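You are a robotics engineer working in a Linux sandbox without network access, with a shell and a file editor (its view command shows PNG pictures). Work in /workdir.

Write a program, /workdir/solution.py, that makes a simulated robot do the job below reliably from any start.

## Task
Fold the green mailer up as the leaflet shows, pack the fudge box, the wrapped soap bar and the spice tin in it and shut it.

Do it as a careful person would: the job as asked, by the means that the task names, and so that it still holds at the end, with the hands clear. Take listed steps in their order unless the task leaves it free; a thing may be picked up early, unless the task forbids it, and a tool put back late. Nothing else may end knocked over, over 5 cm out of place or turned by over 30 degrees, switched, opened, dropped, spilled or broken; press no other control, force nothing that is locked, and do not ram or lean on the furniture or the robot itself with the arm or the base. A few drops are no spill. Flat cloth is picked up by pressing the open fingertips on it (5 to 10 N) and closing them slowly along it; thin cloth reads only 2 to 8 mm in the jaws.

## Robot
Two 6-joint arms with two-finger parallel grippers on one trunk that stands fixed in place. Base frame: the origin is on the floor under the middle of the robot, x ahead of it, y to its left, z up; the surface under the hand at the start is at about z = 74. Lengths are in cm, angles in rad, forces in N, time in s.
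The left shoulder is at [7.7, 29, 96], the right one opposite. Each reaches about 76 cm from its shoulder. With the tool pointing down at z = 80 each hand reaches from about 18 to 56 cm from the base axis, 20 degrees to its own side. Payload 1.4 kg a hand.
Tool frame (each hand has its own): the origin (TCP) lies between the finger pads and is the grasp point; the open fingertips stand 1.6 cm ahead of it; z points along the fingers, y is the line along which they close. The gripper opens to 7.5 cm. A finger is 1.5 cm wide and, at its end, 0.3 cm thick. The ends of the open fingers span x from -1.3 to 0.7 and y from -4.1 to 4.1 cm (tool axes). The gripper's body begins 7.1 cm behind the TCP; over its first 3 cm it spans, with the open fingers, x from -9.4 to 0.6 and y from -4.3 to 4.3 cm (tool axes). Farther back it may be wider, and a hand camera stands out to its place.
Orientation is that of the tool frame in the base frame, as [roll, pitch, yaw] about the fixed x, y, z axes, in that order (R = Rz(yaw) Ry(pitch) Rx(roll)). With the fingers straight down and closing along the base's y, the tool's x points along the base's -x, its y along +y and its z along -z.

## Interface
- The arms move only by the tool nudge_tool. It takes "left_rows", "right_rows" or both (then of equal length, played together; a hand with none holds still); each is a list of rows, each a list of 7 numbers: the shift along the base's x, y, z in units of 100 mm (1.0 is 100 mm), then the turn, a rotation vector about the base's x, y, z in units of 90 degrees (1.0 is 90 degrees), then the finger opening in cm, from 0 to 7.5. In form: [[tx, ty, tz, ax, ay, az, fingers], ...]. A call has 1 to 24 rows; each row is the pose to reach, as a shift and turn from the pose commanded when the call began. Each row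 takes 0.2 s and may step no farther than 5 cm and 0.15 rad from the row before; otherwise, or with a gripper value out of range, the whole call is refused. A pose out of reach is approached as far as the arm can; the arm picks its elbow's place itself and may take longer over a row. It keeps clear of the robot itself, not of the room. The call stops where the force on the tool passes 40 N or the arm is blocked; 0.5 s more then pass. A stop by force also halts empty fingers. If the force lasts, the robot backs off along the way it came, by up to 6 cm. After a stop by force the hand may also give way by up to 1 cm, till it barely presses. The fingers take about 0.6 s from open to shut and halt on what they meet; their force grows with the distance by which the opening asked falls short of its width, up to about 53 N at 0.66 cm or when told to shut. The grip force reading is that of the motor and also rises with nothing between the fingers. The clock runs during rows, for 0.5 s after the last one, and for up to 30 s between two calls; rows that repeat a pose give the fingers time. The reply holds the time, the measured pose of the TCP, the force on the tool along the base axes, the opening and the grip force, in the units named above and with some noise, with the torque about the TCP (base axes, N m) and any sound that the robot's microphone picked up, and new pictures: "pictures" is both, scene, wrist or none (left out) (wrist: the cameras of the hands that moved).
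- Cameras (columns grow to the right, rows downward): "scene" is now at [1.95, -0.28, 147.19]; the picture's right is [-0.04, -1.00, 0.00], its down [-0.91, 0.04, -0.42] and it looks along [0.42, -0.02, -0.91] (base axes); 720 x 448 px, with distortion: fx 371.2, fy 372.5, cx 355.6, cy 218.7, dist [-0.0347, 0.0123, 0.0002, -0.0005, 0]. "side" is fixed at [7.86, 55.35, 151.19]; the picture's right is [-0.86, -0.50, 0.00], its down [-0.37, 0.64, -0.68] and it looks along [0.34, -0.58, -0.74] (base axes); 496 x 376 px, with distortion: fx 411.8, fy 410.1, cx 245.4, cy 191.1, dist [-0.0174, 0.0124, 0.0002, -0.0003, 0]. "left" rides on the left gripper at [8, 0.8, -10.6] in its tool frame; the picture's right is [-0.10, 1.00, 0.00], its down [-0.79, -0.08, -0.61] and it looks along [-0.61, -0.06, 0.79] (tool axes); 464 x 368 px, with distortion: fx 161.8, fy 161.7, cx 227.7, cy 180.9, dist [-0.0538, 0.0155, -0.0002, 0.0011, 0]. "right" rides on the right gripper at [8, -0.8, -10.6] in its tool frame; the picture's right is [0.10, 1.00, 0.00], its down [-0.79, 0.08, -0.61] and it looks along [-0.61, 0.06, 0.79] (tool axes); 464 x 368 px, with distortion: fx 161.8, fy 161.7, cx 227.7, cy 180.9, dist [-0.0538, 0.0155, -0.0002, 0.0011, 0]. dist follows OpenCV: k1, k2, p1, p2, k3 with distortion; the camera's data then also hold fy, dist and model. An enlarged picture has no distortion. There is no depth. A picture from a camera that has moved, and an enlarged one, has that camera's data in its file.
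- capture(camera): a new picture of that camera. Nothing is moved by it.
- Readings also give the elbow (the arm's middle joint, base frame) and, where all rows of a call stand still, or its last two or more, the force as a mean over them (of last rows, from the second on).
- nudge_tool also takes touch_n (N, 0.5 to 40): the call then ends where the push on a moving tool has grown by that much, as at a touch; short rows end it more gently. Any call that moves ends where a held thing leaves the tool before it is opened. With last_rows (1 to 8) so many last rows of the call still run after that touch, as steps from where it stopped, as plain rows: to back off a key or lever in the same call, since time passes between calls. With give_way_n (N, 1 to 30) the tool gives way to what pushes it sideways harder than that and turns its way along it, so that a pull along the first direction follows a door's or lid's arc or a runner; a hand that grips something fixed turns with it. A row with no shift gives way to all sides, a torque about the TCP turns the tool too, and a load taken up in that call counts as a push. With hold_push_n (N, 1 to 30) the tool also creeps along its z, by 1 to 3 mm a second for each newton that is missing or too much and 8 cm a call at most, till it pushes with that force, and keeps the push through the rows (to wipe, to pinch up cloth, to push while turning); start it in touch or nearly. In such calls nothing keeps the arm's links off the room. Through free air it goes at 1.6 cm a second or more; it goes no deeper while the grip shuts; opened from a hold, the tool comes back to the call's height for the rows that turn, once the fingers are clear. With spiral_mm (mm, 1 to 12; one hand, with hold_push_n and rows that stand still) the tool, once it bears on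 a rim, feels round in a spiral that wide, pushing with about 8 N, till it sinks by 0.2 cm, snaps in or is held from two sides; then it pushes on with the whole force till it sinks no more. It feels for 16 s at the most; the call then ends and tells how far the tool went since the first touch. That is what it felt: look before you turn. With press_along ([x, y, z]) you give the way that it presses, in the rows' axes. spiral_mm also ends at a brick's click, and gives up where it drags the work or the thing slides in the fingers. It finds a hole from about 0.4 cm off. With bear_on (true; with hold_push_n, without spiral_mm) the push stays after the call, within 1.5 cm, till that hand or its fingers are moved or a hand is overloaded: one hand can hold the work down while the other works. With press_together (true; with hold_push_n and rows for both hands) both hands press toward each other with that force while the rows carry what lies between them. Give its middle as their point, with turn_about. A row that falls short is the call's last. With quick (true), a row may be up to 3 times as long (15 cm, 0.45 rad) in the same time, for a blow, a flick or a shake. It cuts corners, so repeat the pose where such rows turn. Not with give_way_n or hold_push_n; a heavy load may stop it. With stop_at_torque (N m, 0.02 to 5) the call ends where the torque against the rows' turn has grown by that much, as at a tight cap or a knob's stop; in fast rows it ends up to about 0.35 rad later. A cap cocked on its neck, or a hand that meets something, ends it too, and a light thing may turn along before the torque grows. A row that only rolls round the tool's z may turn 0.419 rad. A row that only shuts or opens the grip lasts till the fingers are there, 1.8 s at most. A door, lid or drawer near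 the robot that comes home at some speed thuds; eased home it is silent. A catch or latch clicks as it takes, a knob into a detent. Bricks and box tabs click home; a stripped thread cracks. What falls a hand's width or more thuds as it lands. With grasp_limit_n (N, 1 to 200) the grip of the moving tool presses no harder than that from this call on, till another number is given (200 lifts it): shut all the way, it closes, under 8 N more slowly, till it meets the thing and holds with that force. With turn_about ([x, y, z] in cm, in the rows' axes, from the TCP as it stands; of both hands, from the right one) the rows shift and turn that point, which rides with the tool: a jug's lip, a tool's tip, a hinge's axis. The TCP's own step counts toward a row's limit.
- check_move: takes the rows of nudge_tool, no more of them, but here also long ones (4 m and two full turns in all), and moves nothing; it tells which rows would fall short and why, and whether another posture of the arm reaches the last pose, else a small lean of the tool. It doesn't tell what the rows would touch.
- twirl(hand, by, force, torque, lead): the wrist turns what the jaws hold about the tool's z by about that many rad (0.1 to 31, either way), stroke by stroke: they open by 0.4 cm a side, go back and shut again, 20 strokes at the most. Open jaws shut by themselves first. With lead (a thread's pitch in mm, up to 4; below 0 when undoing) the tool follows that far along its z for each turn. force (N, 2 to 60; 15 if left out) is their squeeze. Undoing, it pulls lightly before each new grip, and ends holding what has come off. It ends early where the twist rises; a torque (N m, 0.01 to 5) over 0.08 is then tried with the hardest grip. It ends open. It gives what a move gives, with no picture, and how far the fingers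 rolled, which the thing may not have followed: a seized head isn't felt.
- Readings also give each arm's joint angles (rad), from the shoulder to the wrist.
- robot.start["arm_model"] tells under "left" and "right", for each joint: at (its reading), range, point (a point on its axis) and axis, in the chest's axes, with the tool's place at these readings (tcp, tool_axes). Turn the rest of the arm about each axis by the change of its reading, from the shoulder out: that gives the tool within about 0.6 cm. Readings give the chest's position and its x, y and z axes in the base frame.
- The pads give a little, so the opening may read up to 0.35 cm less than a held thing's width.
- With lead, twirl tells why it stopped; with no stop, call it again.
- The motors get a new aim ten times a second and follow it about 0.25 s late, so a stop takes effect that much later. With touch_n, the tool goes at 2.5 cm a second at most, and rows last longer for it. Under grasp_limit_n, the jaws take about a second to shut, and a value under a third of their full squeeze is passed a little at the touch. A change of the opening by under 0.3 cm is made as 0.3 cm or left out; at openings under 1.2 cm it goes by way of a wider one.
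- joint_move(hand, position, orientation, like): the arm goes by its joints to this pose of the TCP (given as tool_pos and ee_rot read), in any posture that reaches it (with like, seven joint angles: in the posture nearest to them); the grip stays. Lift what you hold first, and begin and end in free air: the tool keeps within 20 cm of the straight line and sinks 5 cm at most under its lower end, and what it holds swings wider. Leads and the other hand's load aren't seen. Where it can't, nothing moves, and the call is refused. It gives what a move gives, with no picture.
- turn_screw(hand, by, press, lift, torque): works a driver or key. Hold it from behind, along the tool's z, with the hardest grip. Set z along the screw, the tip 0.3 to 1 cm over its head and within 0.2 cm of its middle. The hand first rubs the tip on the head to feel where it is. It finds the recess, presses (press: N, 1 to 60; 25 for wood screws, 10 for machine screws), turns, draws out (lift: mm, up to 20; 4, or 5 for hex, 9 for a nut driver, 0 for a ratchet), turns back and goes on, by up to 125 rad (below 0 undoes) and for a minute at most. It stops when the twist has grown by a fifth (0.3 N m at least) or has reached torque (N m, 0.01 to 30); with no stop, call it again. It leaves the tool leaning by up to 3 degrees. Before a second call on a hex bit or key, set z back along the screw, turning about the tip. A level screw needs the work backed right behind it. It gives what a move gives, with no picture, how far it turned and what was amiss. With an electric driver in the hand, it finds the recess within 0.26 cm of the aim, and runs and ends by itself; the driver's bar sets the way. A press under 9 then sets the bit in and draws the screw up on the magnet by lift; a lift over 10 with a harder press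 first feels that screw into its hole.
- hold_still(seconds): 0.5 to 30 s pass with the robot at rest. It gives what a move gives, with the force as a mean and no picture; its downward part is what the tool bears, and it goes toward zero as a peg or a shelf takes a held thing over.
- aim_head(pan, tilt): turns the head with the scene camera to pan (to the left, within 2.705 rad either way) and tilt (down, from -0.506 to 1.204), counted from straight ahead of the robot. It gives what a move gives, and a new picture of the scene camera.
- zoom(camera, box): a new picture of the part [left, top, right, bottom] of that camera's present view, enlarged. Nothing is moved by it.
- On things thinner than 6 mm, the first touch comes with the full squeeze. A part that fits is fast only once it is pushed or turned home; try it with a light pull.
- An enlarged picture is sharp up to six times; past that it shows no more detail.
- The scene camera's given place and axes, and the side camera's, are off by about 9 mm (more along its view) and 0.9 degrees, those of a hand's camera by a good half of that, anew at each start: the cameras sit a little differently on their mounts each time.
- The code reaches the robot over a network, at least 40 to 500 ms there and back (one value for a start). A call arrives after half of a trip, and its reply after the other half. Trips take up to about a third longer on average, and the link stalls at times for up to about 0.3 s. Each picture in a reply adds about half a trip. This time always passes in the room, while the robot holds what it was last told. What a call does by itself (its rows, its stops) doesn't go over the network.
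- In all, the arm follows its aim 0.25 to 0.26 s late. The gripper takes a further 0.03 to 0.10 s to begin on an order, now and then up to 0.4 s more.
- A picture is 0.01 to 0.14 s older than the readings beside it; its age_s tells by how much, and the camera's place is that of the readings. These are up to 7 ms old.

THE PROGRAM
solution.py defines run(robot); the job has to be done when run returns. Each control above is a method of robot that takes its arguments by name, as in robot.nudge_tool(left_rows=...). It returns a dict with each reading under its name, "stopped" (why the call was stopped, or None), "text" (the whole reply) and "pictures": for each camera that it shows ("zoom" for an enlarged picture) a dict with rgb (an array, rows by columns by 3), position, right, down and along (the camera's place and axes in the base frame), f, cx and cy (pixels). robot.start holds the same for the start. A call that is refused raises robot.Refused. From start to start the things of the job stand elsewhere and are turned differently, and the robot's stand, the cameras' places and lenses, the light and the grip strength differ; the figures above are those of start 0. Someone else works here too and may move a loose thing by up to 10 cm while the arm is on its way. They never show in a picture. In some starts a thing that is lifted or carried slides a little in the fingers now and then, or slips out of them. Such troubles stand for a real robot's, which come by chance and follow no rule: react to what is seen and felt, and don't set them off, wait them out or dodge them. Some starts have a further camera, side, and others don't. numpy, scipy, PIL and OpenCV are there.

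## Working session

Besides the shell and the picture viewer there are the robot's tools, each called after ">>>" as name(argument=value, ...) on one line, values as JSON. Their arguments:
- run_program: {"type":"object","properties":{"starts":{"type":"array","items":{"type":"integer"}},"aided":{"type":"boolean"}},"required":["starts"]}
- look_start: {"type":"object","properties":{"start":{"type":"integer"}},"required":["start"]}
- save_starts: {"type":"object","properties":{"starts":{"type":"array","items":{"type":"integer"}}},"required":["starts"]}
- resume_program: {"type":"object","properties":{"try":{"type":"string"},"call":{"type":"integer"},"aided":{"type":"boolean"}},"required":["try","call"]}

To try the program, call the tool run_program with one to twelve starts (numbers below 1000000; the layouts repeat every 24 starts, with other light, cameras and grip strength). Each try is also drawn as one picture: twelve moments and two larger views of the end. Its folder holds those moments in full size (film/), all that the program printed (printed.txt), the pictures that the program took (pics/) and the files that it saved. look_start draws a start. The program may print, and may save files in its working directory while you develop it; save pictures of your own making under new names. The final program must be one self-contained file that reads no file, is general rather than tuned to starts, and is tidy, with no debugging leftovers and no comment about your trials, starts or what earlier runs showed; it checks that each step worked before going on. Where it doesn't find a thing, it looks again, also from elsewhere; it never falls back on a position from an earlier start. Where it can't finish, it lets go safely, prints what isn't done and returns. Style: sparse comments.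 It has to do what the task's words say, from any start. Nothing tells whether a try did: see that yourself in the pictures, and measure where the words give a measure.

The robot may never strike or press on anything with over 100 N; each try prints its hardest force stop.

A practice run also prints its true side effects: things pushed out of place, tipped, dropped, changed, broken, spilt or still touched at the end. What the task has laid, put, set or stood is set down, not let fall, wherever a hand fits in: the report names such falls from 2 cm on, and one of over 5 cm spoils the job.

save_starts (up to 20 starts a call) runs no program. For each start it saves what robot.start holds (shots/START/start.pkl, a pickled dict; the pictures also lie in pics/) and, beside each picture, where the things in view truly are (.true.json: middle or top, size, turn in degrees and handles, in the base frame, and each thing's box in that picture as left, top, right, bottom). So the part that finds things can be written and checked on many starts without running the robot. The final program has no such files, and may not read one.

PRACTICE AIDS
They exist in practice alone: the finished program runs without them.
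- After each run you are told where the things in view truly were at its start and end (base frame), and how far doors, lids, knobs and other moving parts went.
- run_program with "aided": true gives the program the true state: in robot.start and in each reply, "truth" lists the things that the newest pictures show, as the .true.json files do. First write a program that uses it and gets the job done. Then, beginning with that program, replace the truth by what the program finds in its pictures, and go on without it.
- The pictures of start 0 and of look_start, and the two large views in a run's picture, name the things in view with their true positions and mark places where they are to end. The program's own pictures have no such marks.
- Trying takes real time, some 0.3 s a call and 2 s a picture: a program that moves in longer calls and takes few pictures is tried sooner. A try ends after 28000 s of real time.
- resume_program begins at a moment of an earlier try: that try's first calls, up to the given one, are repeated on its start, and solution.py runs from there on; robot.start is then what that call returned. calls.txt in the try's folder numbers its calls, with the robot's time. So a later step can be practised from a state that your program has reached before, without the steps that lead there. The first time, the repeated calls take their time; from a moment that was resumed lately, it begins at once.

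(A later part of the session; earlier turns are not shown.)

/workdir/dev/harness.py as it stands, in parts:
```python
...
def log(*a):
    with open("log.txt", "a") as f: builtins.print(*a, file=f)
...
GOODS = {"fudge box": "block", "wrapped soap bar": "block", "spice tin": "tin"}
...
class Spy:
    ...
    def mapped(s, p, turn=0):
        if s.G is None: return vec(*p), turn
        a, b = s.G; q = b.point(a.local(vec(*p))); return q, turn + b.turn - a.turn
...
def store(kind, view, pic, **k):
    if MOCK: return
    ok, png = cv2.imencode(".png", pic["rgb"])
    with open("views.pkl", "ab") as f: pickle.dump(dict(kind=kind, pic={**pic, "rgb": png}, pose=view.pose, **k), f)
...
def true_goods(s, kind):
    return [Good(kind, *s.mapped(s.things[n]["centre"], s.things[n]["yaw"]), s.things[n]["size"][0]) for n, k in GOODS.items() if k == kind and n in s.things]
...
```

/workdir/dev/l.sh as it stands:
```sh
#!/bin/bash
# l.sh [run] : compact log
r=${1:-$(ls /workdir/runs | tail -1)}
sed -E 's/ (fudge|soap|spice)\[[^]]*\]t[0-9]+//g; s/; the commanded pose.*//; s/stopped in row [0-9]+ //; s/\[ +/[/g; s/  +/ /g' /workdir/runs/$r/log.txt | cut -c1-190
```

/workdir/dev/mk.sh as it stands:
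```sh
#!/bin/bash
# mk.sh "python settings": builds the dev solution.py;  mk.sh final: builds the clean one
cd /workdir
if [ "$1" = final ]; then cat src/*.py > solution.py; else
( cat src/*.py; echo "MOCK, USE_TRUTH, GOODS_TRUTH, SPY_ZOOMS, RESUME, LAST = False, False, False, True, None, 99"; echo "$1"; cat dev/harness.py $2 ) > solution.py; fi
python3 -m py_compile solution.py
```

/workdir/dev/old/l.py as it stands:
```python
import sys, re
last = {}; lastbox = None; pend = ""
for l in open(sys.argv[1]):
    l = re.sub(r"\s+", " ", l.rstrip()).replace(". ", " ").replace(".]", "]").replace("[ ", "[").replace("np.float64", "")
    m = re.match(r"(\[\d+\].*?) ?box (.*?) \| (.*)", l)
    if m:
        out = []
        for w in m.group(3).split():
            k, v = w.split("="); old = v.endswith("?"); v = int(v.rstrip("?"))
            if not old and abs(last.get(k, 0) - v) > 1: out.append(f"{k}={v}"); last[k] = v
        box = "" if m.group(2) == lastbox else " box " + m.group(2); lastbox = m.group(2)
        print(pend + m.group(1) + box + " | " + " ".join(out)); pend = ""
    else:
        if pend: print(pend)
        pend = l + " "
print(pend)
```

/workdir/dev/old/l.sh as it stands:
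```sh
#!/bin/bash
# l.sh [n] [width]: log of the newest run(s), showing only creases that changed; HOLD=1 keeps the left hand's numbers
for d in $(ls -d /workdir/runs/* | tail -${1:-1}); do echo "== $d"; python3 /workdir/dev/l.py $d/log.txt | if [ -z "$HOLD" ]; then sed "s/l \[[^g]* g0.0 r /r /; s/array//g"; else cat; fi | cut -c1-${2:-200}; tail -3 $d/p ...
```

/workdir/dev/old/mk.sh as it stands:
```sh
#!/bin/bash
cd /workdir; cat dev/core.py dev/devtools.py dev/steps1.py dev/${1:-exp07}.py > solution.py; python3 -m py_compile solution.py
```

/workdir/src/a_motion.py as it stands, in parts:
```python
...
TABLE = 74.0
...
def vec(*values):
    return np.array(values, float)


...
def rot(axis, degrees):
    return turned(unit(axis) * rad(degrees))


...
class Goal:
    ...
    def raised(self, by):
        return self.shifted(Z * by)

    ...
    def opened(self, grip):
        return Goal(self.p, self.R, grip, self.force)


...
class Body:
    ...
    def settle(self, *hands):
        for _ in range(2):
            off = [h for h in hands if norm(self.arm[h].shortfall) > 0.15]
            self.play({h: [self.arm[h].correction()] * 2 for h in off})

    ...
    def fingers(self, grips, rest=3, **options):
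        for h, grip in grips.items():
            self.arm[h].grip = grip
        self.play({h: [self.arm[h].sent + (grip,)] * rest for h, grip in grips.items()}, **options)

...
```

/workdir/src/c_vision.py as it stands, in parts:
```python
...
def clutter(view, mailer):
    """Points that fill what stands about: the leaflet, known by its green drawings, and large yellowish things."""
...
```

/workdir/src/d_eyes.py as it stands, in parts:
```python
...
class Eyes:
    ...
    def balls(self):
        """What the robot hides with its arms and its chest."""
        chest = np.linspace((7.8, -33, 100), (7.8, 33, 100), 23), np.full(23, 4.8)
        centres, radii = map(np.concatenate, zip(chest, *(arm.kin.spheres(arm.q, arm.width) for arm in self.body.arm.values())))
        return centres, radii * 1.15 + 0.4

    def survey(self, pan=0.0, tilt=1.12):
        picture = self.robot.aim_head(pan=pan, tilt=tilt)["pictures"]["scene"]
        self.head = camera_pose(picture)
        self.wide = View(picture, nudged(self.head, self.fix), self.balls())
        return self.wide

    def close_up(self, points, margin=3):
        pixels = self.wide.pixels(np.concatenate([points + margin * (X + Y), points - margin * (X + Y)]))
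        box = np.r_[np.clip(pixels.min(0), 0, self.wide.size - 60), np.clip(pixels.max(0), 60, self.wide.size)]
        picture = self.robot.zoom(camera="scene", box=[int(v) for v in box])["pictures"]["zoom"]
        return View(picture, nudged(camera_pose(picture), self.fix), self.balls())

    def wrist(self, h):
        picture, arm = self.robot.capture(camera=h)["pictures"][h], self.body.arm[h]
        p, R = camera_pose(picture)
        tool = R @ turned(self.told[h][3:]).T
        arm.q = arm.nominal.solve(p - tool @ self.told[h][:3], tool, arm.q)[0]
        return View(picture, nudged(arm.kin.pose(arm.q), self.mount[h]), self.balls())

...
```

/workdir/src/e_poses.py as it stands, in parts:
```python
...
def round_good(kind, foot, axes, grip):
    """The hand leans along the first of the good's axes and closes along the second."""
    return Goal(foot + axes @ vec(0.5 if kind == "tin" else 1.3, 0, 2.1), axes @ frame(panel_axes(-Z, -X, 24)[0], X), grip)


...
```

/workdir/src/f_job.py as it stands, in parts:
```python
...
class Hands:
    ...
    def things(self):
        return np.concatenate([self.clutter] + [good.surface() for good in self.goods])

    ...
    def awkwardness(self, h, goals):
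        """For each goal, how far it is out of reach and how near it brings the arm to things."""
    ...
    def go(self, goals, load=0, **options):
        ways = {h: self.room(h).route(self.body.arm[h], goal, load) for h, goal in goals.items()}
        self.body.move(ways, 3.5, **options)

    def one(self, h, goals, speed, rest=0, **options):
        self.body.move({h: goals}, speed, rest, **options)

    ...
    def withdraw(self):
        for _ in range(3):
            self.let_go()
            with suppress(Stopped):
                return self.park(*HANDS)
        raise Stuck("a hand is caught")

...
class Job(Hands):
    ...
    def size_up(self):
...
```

```bash
cd /workdir && dev/l.sh 095_start29 | awk '/^== 20/{f=1} f' | head -50;  dev/l.sh 095_start26 | awk '/^== 20/{f=1} f' | head -24
```

```text
== 20 bend_flap ('right',) call 525 t 1214
 [526] r[2.9 4.5 25. ] d[0.1 -0. 0.2] g7.5 | 
 [527] r[3.1 5.4 19.7] d[-0.1 0. 0.2] g7.5 | 
 [528] r[2.9 5.4 19.7] d[0.1 0.2 0.2] g0.2 | box(41.1,-1.8,-0) back=90 lid=5 flap=6
 [529] r[2.9 3.6 17.5] d[0.1 0.3 0.3] g0.2 | flap=77
 [530] r[2.5 1.6 14.8] d[0.5 -0.9 -1.4] g7.1 | lid=10 flap=57
 [531] r[3. -2.7 20.3] d[0. -0.1 -0.2] g7.0 | box(39.9,-2.1,-6) lid=1 flap=38
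LOOK[533] (40.0,-2.1,-6) s0.73 left right front=88 back=88 lid=7 flap=28 LW=70 RW=68 ERR flap:28/38
== 20 bend_flap ('right',) call 533 t 1240
 [534] r[3.1 -0.3 22.8] d[-0.1 0.1 0.6] g7.5 | 
 [535] r[3.3 3.4 19.1] d[-0.3 0. 0.3] g7.5 | 
 [536] r[2.9 3.5 19.7] d[0.1 -0.2 -0.2] g0.2 | flap=31
 [537] r[2.9 3.7 17.6] d[0.1 0.2 0.2] g0.2 | flap=85
 [538] r[2.4 1.1 13.5] d[0.6 -0.4 -0.2] g7.1 | lid=14 flap=42
 [539] r[2.8 -2.7 20.2] d[0.2 -0.2 -0.1] g7.0 | box(37.8,-2.2,-11) lid=2
LOOK[541] (37.9,-2.2,-11) s0.71 left right front=88 back=88 lid=7 flap=39 LW=70 RW=68
== 20 bend_flap ('right',) call 541 t 1266
 [542] r[5.5 -6.3 10.4] d[-0.1 0.2 -0. ] g4.5 | 
 [543] r[3.9 -6. 3.4] d[-0.7 0.4 0.4] g4.5 | 
 [544] r[3.4 -5.7 3.5] d[-0.2 0. 0.3] g0.2 | 
 [545] r[2.1 -4.2 3.5] d[-0.4 0.6 0.3] g0.2 | box(38.9,-0.0,-0)
 [546] r[2. -3.8 3.6] d[-0.3 0.3 0.2] g0.2 | box(39.2,0.3,1)
 [547] r[2. -3.5 3.7] d[-0.3 -0. 0.1] g0.2 | box(39.5,0.1,-0)
 [548] r[1.3 -3. 4. ] d[0.4 -0.6 -0.2] g3.0 |
 [549] r[3.6 -3.4 10.7] d[0.3 -0.2 -0.2] g3.0 | 
LOOK[551] (39.6,0.0,-0) s0.75 left right front=88 back=88 lid=6 flap=39 LW=70 RW=68
 [552] r[3.1 -1.2 21.9] d[-0.1 0.3 0.6] g7.5 | 
 [553] r[3.2 3.2 19. ] d[-0.2 -0. 0.2] g7.5 | 
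 [554] r[2.9 3.3 19.3] d[0.1 -0.1 -0. ] g0.2 |
 [555] r[2.9 3.7 17.5] d[0.1 0.2 0.3] g0.2 | flap=85
 [556] r[2.6 1.5 14.8] d[0.4 -0.9 -1.5] g7.1 | lid=6 flap=61
 [557] r[3. -2.6 20. ] d[0. -0.3 0. ] g7.0 | lid=2 flap=44
LOOK[559] (39.6,-0.0,-0) s0.74 left right front=88 back=88 lid=6 flap=32 LW=71 RW=69
== 20 bend_flap ('right',) call 559 t 1314
 [560] r[3. -0.6 22.8] d[0. 0.3 0.4] g7.5 | 
 [561] r[3.3 3.4 19.1] d[-0.3 -0. 0.3] g7.5 | 
 [562] r[3. 3.5 19.6] d[0. -0.1 -0.1] g0.2 | flap=34
 [563] r[2.9 3.6 17.5] d[0.1 0.3 0.2] g0.2 | lid=-1 flap=85
 [564] r[2.6 1.8 15. ] d[0.4 -1.1 -1.6] g7.1 | lid=3 flap=65
 [565] r[3. -2.7 20.2] d[0. -0.2 -0.1] g7.0 | flap=45
LOOK[567] (39.5,-0.0,-1) s0.73 left right front=88 back=88 lid=5 flap=32 LW=71 RW=69
PRINT NOT FINISHED the flap isn't bent
PRINT steps 1 2 2 3 4 5 6 7 8 9 11 12 13 14 15 16 18 19 20 20 20 20 t 1338
== 20 bend_flap ('right',) call 438 t 847
 [439] r[3. 4.4 25. ] d[-0. 0.5 0.3] g7.5 | 
 [440] r[3. 5.3 19.6] d[-0. 0.4 0.3] g7.5 | 
 [441] r[2.9 5.5 19.6] d[0.1 0.4 0.3] g0.2 | box(41.4,0.2,-1) lid=5 flap=5
 [442] r[2.9 3.5 17.4] d[0.1 0.4 0.4] g0.2 | flap=76
 [443] r[2.7 1.1 13.9] d[0.3 -0.4 -0.6] g7.0 | flap=99
 [444] r[3.1 -2.8 20. ] d[-0.1 -0.1 0.1] g7.0 | back=91 lid=1 flap=49
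LOOK[446] (41.4,0.1,-1) s0.79 left right front=88 back=88 lid=6 flap=46 LW=68 RW=67
== 20 bend_flap ('right',) call 446 t 870
 [447] r[2.9 -1.7 21.3] d[0.1 0.1 0.3] g7.5 | 
 [448] r[3.2 2.9 18.8] d[-0.2 0. 0.1] g7.5 | 
 [449] r[2.9 2.8 19.1] d[0.1 -0. -0.1] g0.2 | 
 [450] r[2.9 3.5 17.5] d[0.1 0.4 0.3] g0.2 | flap=84
 [451] r[2.8 0.7 13.3] d[0.2 0. 0. ] g7.1 | flap=120
 [452] r[2.9 -2.9 20.1] d[0.1 0. 0. ] g7.0 | flap=62
LOOK[454] (41.3,0.0,-1) s0.76 left right front=88 back=88 lid=5 flap=60 LW=69 RW=67
== 21 tuck_lid ('right',) call 454 t 892
 [455] l[18.1 4.7 14.5] d[-0.1 -0.2 0.2] g4.5 r[18. 4.6 14.6] d[0. -0.2 0.1] g4.5 | 
 [456] l[13.9 4.1 12.4] d[0.1 0.5 0.6] g4.5 r[13.9 4.1 12.8] d[0.1 0.4 0.2] g4.5 | 
 [457] l[13.9 4.9 13.1] d[0.1 -0.3 -0.1] g4.5 r[13.9 4.7 12.8] d[0.1 -0.2 0.2] g4.5 | 
 [458] l[13.9 4.5 13. ] d[0.1 0. 0. ] g4.5 r[14. 4.4 12.9] d[-0. 0.2 0.1] g4.5 | 
 [459] l[6.9 4.7 12.4] d[-0.8 -0.3 0.6] g2.1 r[6.8 4.5 12.3] d[-0.7 -0.1 0.7] g2.1 | box(41.3,-0.3,-2) LW=135 RW=145
 [460] l[6.6 0.2 9.6] d[-0.5 -0.1 0.6] g2.1 r[6.6 0.1 9.6] d[-0.5 0. 0.6] g2.1 | box(40.7,-0.3,-1) lid=44
 [461] r[18.1 -0.2 11.5] d[-0.1 -0.2 0. ] g3.6 | RW=88
```

```bash
cd /workdir && ls runs/095_start28/pics | tail -30; ls runs/095_start28/film; grep -n -E "block|tin " runs/095_start28/log.txt | head -12; cat dev/views.py dev/tr.py; cat dev/mont.py
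```

```text
486_zoom.json
486_zoom.png
487_zoom.json
487_zoom.png
488_zoom.json
488_zoom.png
489_scene.json
489_scene.png
490_zoom.json
490_zoom.png
491_zoom.json
491_zoom.png
492_zoom.json
492_zoom.png
493_scene.json
493_scene.png
494_zoom.json
494_zoom.png
495_zoom.json
495_zoom.png
496_zoom.json
496_zoom.png
497_scene.json
497_scene.png
498_zoom.json
498_zoom.png
499_zoom.json
499_zoom.png
500_zoom.json
500_zoom.png
00_0s.png
01_42s.png
02_83s.png
03_115s.png
04_177s.png
05_259s.png
06_401s.png
07_564s.png
08_700s.png
09_807s.png
10_896s.png
11_907s.png
5:   block [ 44.  -25.5  75. ] turn 136 contrast 0.31 err [-0.3 -1.   0. ] 21
6:   block [ 32.7 -26.   75. ] turn 84 contrast 0.44 err [0. 0. 0.] -0
7:   tin [40.6 34.3 75. ] turn 0 contrast 0.55 err [-0.  -0.1  0. ] 0
25:   block [ 43.6 -25.3  75. ] turn 134 contrast 0.32 err [-0.7 -0.8  0. ] 20
26:   block [ 34.7 -23.2  75. ] turn 48 contrast 0.40 err [2.  2.8 0. ] -37
27:   tin [40.6 34.3 75. ] turn 0 contrast 0.55 err [-0.  -0.1  0. ] 0
39:   block [ 44.1 -24.9  75. ] turn 124 contrast 0.32 err [-0.2 -0.4  0. ] 9
40:   block [ 34.6 -23.1  75. ] turn 50 contrast 0.40 err [1.9 2.9 0. ] -35
41:   tin [40.6 34.3 75. ] turn 0 contrast 0.55 err [-0.  -0.1  0. ] 0
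51:   block [ 43.7 -25.4  75. ] turn 134 contrast 0.32 err [-0.6 -0.9  0. ] 20
52:   block [ 32.7 -26.   75. ] turn 84 contrast 0.44 err [0. 0. 0.] -0
53:   tin [40.6 34.3 75. ] turn 0 contrast 0.55 err [-0.  -0.1  0. ] 0
import pickle, glob, cv2, numpy as np
def load(pattern="*", kind="mailer"):
    out = []
    for f in sorted(glob.glob(f"/workdir/runs/{pattern}/views.pkl")):
        with open(f, "rb") as s:
            while True:
                try: d = pickle.load(s)
                except EOFError: break
                d["run"] = f.split("/")[-2]
                if d["kind"] == kind: out.append(d)
    return out
def picture(d): return {**d["pic"], "rgb": cv2.imdecode(d["pic"]["rgb"], cv2.IMREAD_COLOR)}
import sys, glob, time; sys.path.insert(0,'/workdir/dev')
from views import *
exec("".join(open(f).read() for f in sorted(glob.glob('/workdir/src/*.py'))))
np.set_printoptions(precision=1, suppress=True, linewidth=200)
def short(n): return "".join(w[0] for w in n.split()).upper() if " " in n else n
def view_of(d): return View(picture(d), d["pose"], d["balls"])
def draw(d, states, width=720, crop=True):
    v = view_of(d); w = Watch(v, Mailer(d["expected"]), d["changed"]); k = 2
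    im = (255 * (picture(d)["rgb"] / 255.) ** 0.6).astype(np.uint8); im[v.hidden > 0] //= 2
    im = cv2.resize(im, None, fx=k, fy=k, interpolation=cv2.INTER_CUBIC); box = []
    for st, col in zip(states, ((255, 0, 0), (0, 80, 255))):
        at, out, wt = w.outline(st[None])
        for a, o, x, kind in zip(at[0], out[0], wt[0], EDGE_KIND):
            if x > 0.02:
                c = (a + 0.5) * k - 0.5; cv2.circle(im, tuple(int(round(t * 8)) for t in c), 14, col if kind != "crease" else (col[0], 255, col[2]), -1, cv2.LINE_AA, 3); box.append(c)
    lo, hi = np.maximum(np.min(box, 0) - 50, 0).astype(int), (np.max(box, 0) + 50).astype(int)
    if crop: im = im[lo[1]:hi[1], lo[0]:hi[0]]
    f = min(width / im.shape[1], width * 0.75 / im.shape[0]); im = cv2.resize(im, None, fx=f, fy=f, interpolation=cv2.INTER_AREA)
    im = np.pad(im, ((0, int(width * 0.75) + 2 - im.shape[0]), (0, width + 2 - im.shape[1]), (0, 0)))
    cv2.putText(im, f"{d['run']} {d['n']}", (5, 18), 0, 0.6, (255, 255, 0), 2)
    return im
def sheet(ims, cols, path="/workdir/pics/m.png"):
    while len(ims) % cols: ims.append(ims[0] * 0)
    cv2.imwrite(path, np.vstack([np.hstack(ims[i:i + cols]) for i in range(0, len(ims), cols)])[..., ::-1])
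def errors(d, m):
    t = Mailer(d["true"]); e = m.state - t.state; bad = []
    if norm(e[:2]) > 0.35 or abs(e[2]) > 1.5: bad.append(f"pose{e[:3]}")
    for n in d["fresh"]:
        if n[-3:] not in ("top", "ner") and abs(m[n] - t[n]) > (5 if n in ("front", "back", "base") else 8): bad.append(f"{short(n)}:{m[n]:.0f}/{t[n]:.0f}")
    for h in HANDS:
        if h + " inner" in d["fresh"] and abs(m.roll(h) - t.roll(h)) > 9: bad.append(f"{h[0]}roll:{m.roll(h):.0f}/{t.roll(h):.0f}")
    return e, bad
import sys
from PIL import Image, ImageDraw
# usage: mont.py out cols width gain files...
out, cols, W, gain = sys.argv[1], int(sys.argv[2]), int(sys.argv[3]), float(sys.argv[4])
fs = sys.argv[5:]
ims = [Image.open(f).convert('RGB') for f in fs]
ims = [m.resize((W, int(m.size[1] * W / m.size[0])), Image.LANCZOS) for m in ims]
H = max(m.size[1] for m in ims)
o = Image.new('RGB', (cols * W, H * ((len(ims) + cols - 1) // cols)))
for i, m in enumerate(ims):
    m = m.point(lambda v: int(255 * (v / 255) ** (1 / gain)))
    ImageDraw.Draw(m).text((3, 3), fs[i].split('/')[-1][:-4], fill=(255, 255, 0))
    o.paste(m, ((i % cols) * W, (i // cols) * H))
o.save(out)
```

View /workdir/runs/095_start28/film.png

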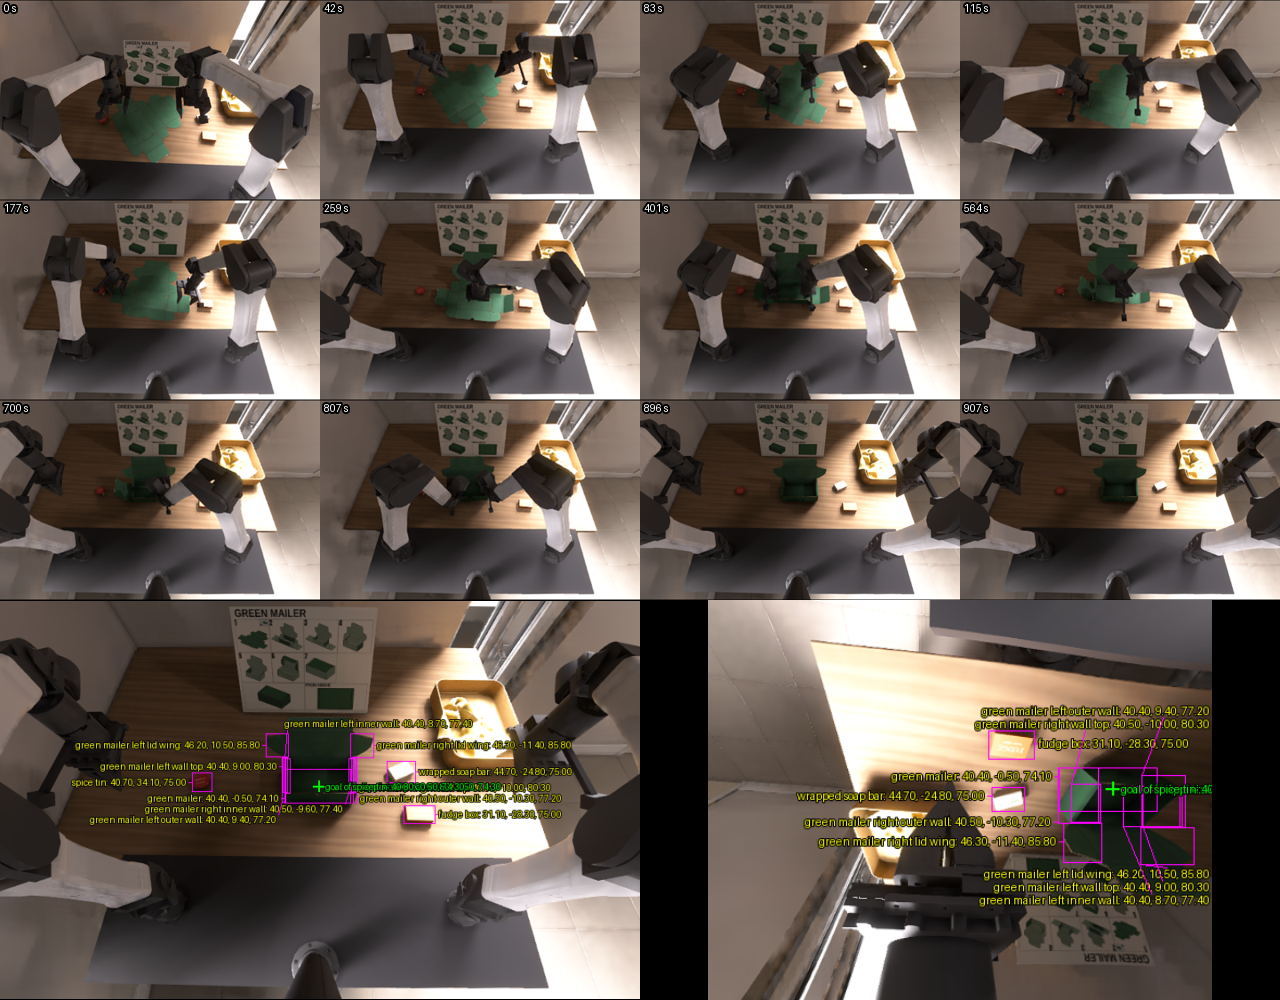

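```bash
cd /workdir && ls runs/095_start28/pics | sed -n '/^4[3-6]/p' | grep png | tr '\n' ' '; python3 dev/mont.py pics/m.png 2 700 1 $(ls runs/095_start28/pics/*_scene.png | tail -6 | head -1) $(ls runs/095_start28/pics/*.png | grep -A3 $(ls runs/095_start28/pics/*_scene.png | tail -6 | head -1) | tail -3)
```

```text
431_zoom.png 447_zoom.png 456_zoom.png 457_scene.png 458_zoom.png 459_zoom.png 460_zoom.png 465_right.png 
```

View /workdir/pics/m.png

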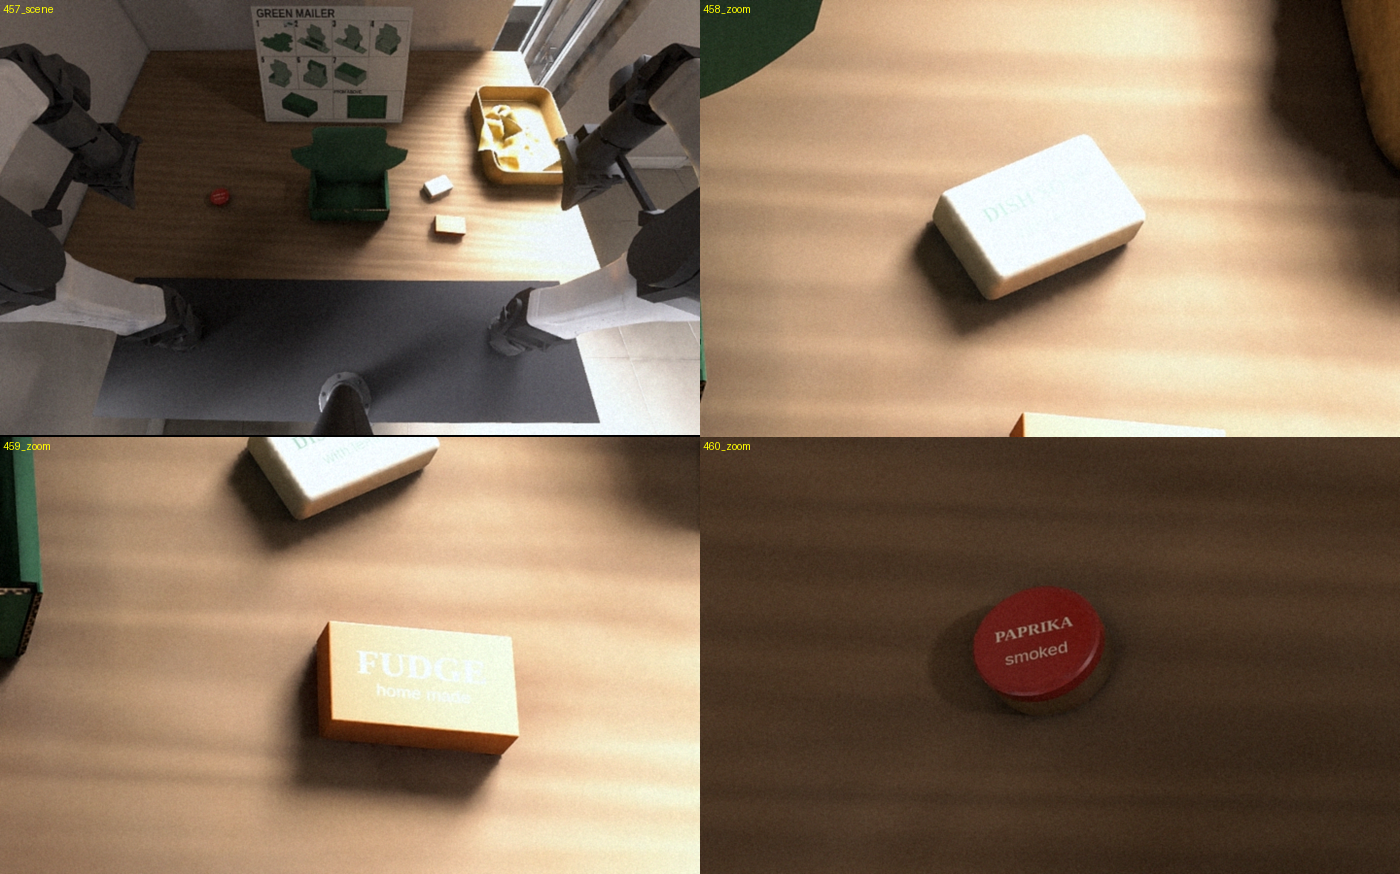

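>>> save_starts(starts=[200,201,202,203,204,205,206,207,208,209,210,211,212,213,214,215,216,217,218,219])

```text
shots/200: start.pkl, pics/000_scene.true.json, pics/000_right.true.json, pics/000_left.true.json, pics/000_side.true.json
shots/201: start.pkl, pics/000_scene.true.json, pics/000_right.true.json, pics/000_left.true.json, pics/000_side.true.json
shots/202: start.pkl, pics/000_scene.true.json, pics/000_right.true.json, pics/000_left.true.json, pics/000_side.true.json
shots/203: start.pkl, pics/000_scene.true.json, pics/000_right.true.json, pics/000_left.true.json, pics/000_side.true.json
shots/204: start.pkl, pics/000_scene.true.json, pics/000_right.true.json, pics/000_left.true.json, pics/000_side.true.json
shots/205: start.pkl, pics/000_scene.true.json, pics/000_right.true.json, pics/000_left.true.json, pics/000_side.true.json
shots/206: start.pkl, pics/000_scene.true.json, pics/000_right.true.json, pics/000_left.true.json, pics/000_side.true.json
shots/207: start.pkl, pics/000_scene.true.json, pics/000_right.true.json, pics/000_left.true.json, pics/000_side.true.json
shots/208: start.pkl, pics/000_scene.true.json, pics/000_right.true.json, pics/000_left.true.json, pics/000_side.true.json
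shots/209: start.pkl, pics/000_scene.true.json, pics/000_right.true.json, pics/000_left.true.json, pics/000_side.true.json
shots/210: start.pkl, pics/000_scene.true.json, pics/000_right.true.json, pics/000_left.true.json, pics/000_side.true.json
shots/211: start.pkl, pics/000_scene.true.json, pics/000_right.true.json, pics/000_left.true.json, pics/000_side.true.json
shots/212: start.pkl, pics/000_scene.true.json, pics/000_right.true.json, pics/000_left.true.json, pics/000_side.true.json
shots/213: start.pkl, pics/000_scene.true.json, pics/000_right.true.json, pics/000_left.true.json, pics/000_side.true.json
shots/214: start.pkl, pics/000_scene.true.json, pics/000_right.true.json, pics/000_left.true.json, pics/000_side.true.json
shots/215: start.pkl, pics/000_scene.true.json, pics/000_right.true.json, pics/000_left.true.json, pics/000_side.true.json
shots/216: start.pkl, pics/000_scene.true.json, pics/000_right.true.json, pics/000_left.true.json, pics/000_side.true.json
shots/217: start.pkl, pics/000_scene.true.json, pics/000_right.true.json, pics/000_left.true.json, pics/000_side.true.json
shots/218: start.pkl, pics/000_scene.true.json, pics/000_right.true.json, pics/000_left.true.json, pics/000_side.true.json
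shots/219: start.pkl, pics/000_scene.true.json, pics/000_right.true.json, pics/000_left.true.json, pics/000_side.true.json
```

>>> save_starts(starts=[220,221,222,223,224,225,226,227,228,229,230,231,232,233,234,235,236,237,238,239])

```text
shots/220: start.pkl, pics/000_scene.true.json, pics/000_right.true.json, pics/000_left.true.json, pics/000_side.true.json
shots/221: start.pkl, pics/000_scene.true.json, pics/000_right.true.json, pics/000_left.true.json, pics/000_side.true.json
shots/222: start.pkl, pics/000_scene.true.json, pics/000_right.true.json, pics/000_left.true.json, pics/000_side.true.json
shots/223: start.pkl, pics/000_scene.true.json, pics/000_right.true.json, pics/000_left.true.json, pics/000_side.true.json
shots/224: start.pkl, pics/000_scene.true.json, pics/000_right.true.json, pics/000_left.true.json, pics/000_side.true.json
shots/225: start.pkl, pics/000_scene.true.json, pics/000_right.true.json, pics/000_left.true.json, pics/000_side.true.json
shots/226: start.pkl, pics/000_scene.true.json, pics/000_right.true.json, pics/000_left.true.json, pics/000_side.true.json
shots/227: start.pkl, pics/000_scene.true.json, pics/000_right.true.json, pics/000_left.true.json, pics/000_side.true.json
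shots/228: start.pkl, pics/000_scene.true.json, pics/000_right.true.json, pics/000_left.true.json, pics/000_side.true.json
shots/229: start.pkl, pics/000_scene.true.json, pics/000_right.true.json, pics/000_left.true.json, pics/000_side.true.json
shots/230: start.pkl, pics/000_scene.true.json, pics/000_right.true.json, pics/000_left.true.json, pics/000_side.true.json
shots/231: start.pkl, pics/000_scene.true.json, pics/000_right.true.json, pics/000_left.true.json, pics/000_side.true.json
shots/232: start.pkl, pics/000_scene.true.json, pics/000_right.true.json, pics/000_left.true.json, pics/000_side.true.json
shots/233: start.pkl, pics/000_scene.true.json, pics/000_right.true.json, pics/000_left.true.json, pics/000_side.true.json
shots/234: start.pkl, pics/000_scene.true.json, pics/000_right.true.json, pics/000_left.true.json, pics/000_side.true.json
shots/235: start.pkl, pics/000_scene.true.json, pics/000_right.true.json, pics/000_left.true.json, pics/000_side.true.json
shots/236: start.pkl, pics/000_scene.true.json, pics/000_right.true.json, pics/000_left.true.json, pics/000_side.true.json
shots/237: start.pkl, pics/000_scene.true.json, pics/000_right.true.json, pics/000_left.true.json, pics/000_side.true.json
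shots/238: start.pkl, pics/000_scene.true.json, pics/000_right.true.json, pics/000_left.true.json, pics/000_side.true.json
shots/239: start.pkl, pics/000_scene.true.json, pics/000_right.true.json, pics/000_left.true.json, pics/000_side.true.json
```

```bash
cd /workdir && python3 - <<'EOF'
import cv2, numpy as np, glob
ids=list(range(200,240))
ims=[]
for i in ids:
    im=cv2.imread(f'shots/{i}/pics/000_scene.png'); im=cv2.resize(im[20:340,100:680],(240,132),interpolation=cv2.INTER_AREA)
    cv2.putText(im,f"{i} L{i%24}",(2,12),0,0.45,(0,255,255),1); ims.append(im)
cv2.imwrite('pics/m.png',np.vstack([np.hstack(ims[i:i+5]) for i in range(0,40,5)]))
EOF
```

```text
(no output)
```

View /workdir/pics/m.png

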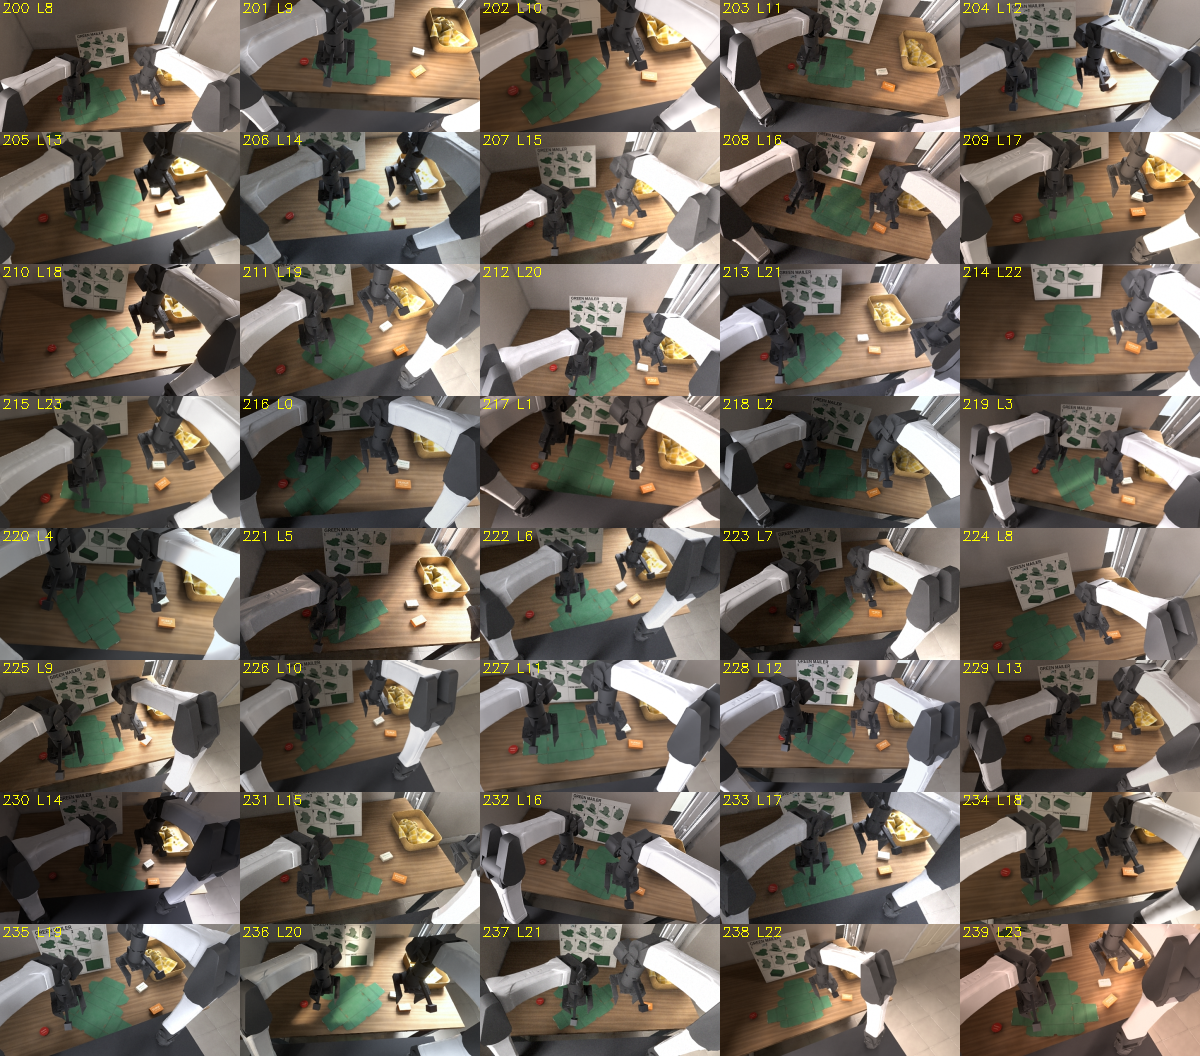

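```bash
cd /workdir && cat > dev/x3.py <<'EOF'

def gather(job):
    job.size_up(); s, e = job.body.robot, job.eyes
    def keep(kind, view):
        store(kind, view, s.pic, balls=e.balls(), n=s.n, m=job.m.state, edge=job.edge, clutter=job.clutter[job.clutter[:, 2] == TABLE], goods={n: s.mapped(s.things[n]["centre"], s.things[n]["yaw"]) for n in GOODS if n in s.things})
    keep("wide", e.survey())
    for y in (-33, 33): keep("half", e.close_up(np.array([[40, y, 75.0]]), 22))
    goods = true_goods(s, "block") + true_goods(s, "tin")
    for g in goods: keep("near", e.close_up(g.centre[None] + vec(1, -1, 0), 10))
    for good in goods:
        job.goods = [g for g in goods if g is not good]; h = "left" if good.centre[1] > 0 else "right"
        foot = good.centre * (X + Y) + TABLE * Z
        axes = [rot(Z, good.turn + turn) for turn in range(0, 360, 30 if good.kind == "tin" else 180)]
        taking = [round_good(good.kind, foot, R, 7.5) for R in axes]; taking = taking[np.argmin(job.awkwardness(h, taking))]
        try:
            job.go({h: taking.raised(7)}, grasp_limit_n=20); s.step = "over"; e.wrist(h)
            job.one(h, [taking], 2); job.body.settle(h); s.step = "open"; e.wrist(h)
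            job.body.fingers({h: 0}, 6); s.step = "shut"; e.wrist(h)
            job.one(h, [taking.opened(0).raised(8)], 2, carrying=True); s.step = "lifted"; e.wrist(h)
            job.one(h, [taking.opened(0).raised(0.3)], 2, carrying=True); job.body.fingers({h: 7.5}, grasp_limit_n=200)
            job.one(h, [taking.raised(8)], 2)
        except Stopped as why:
            log("stopped", why); job.withdraw()
Job.run = gather
EOF
dev/mk.sh "" dev/x3.py
```

```text
(no output)
```

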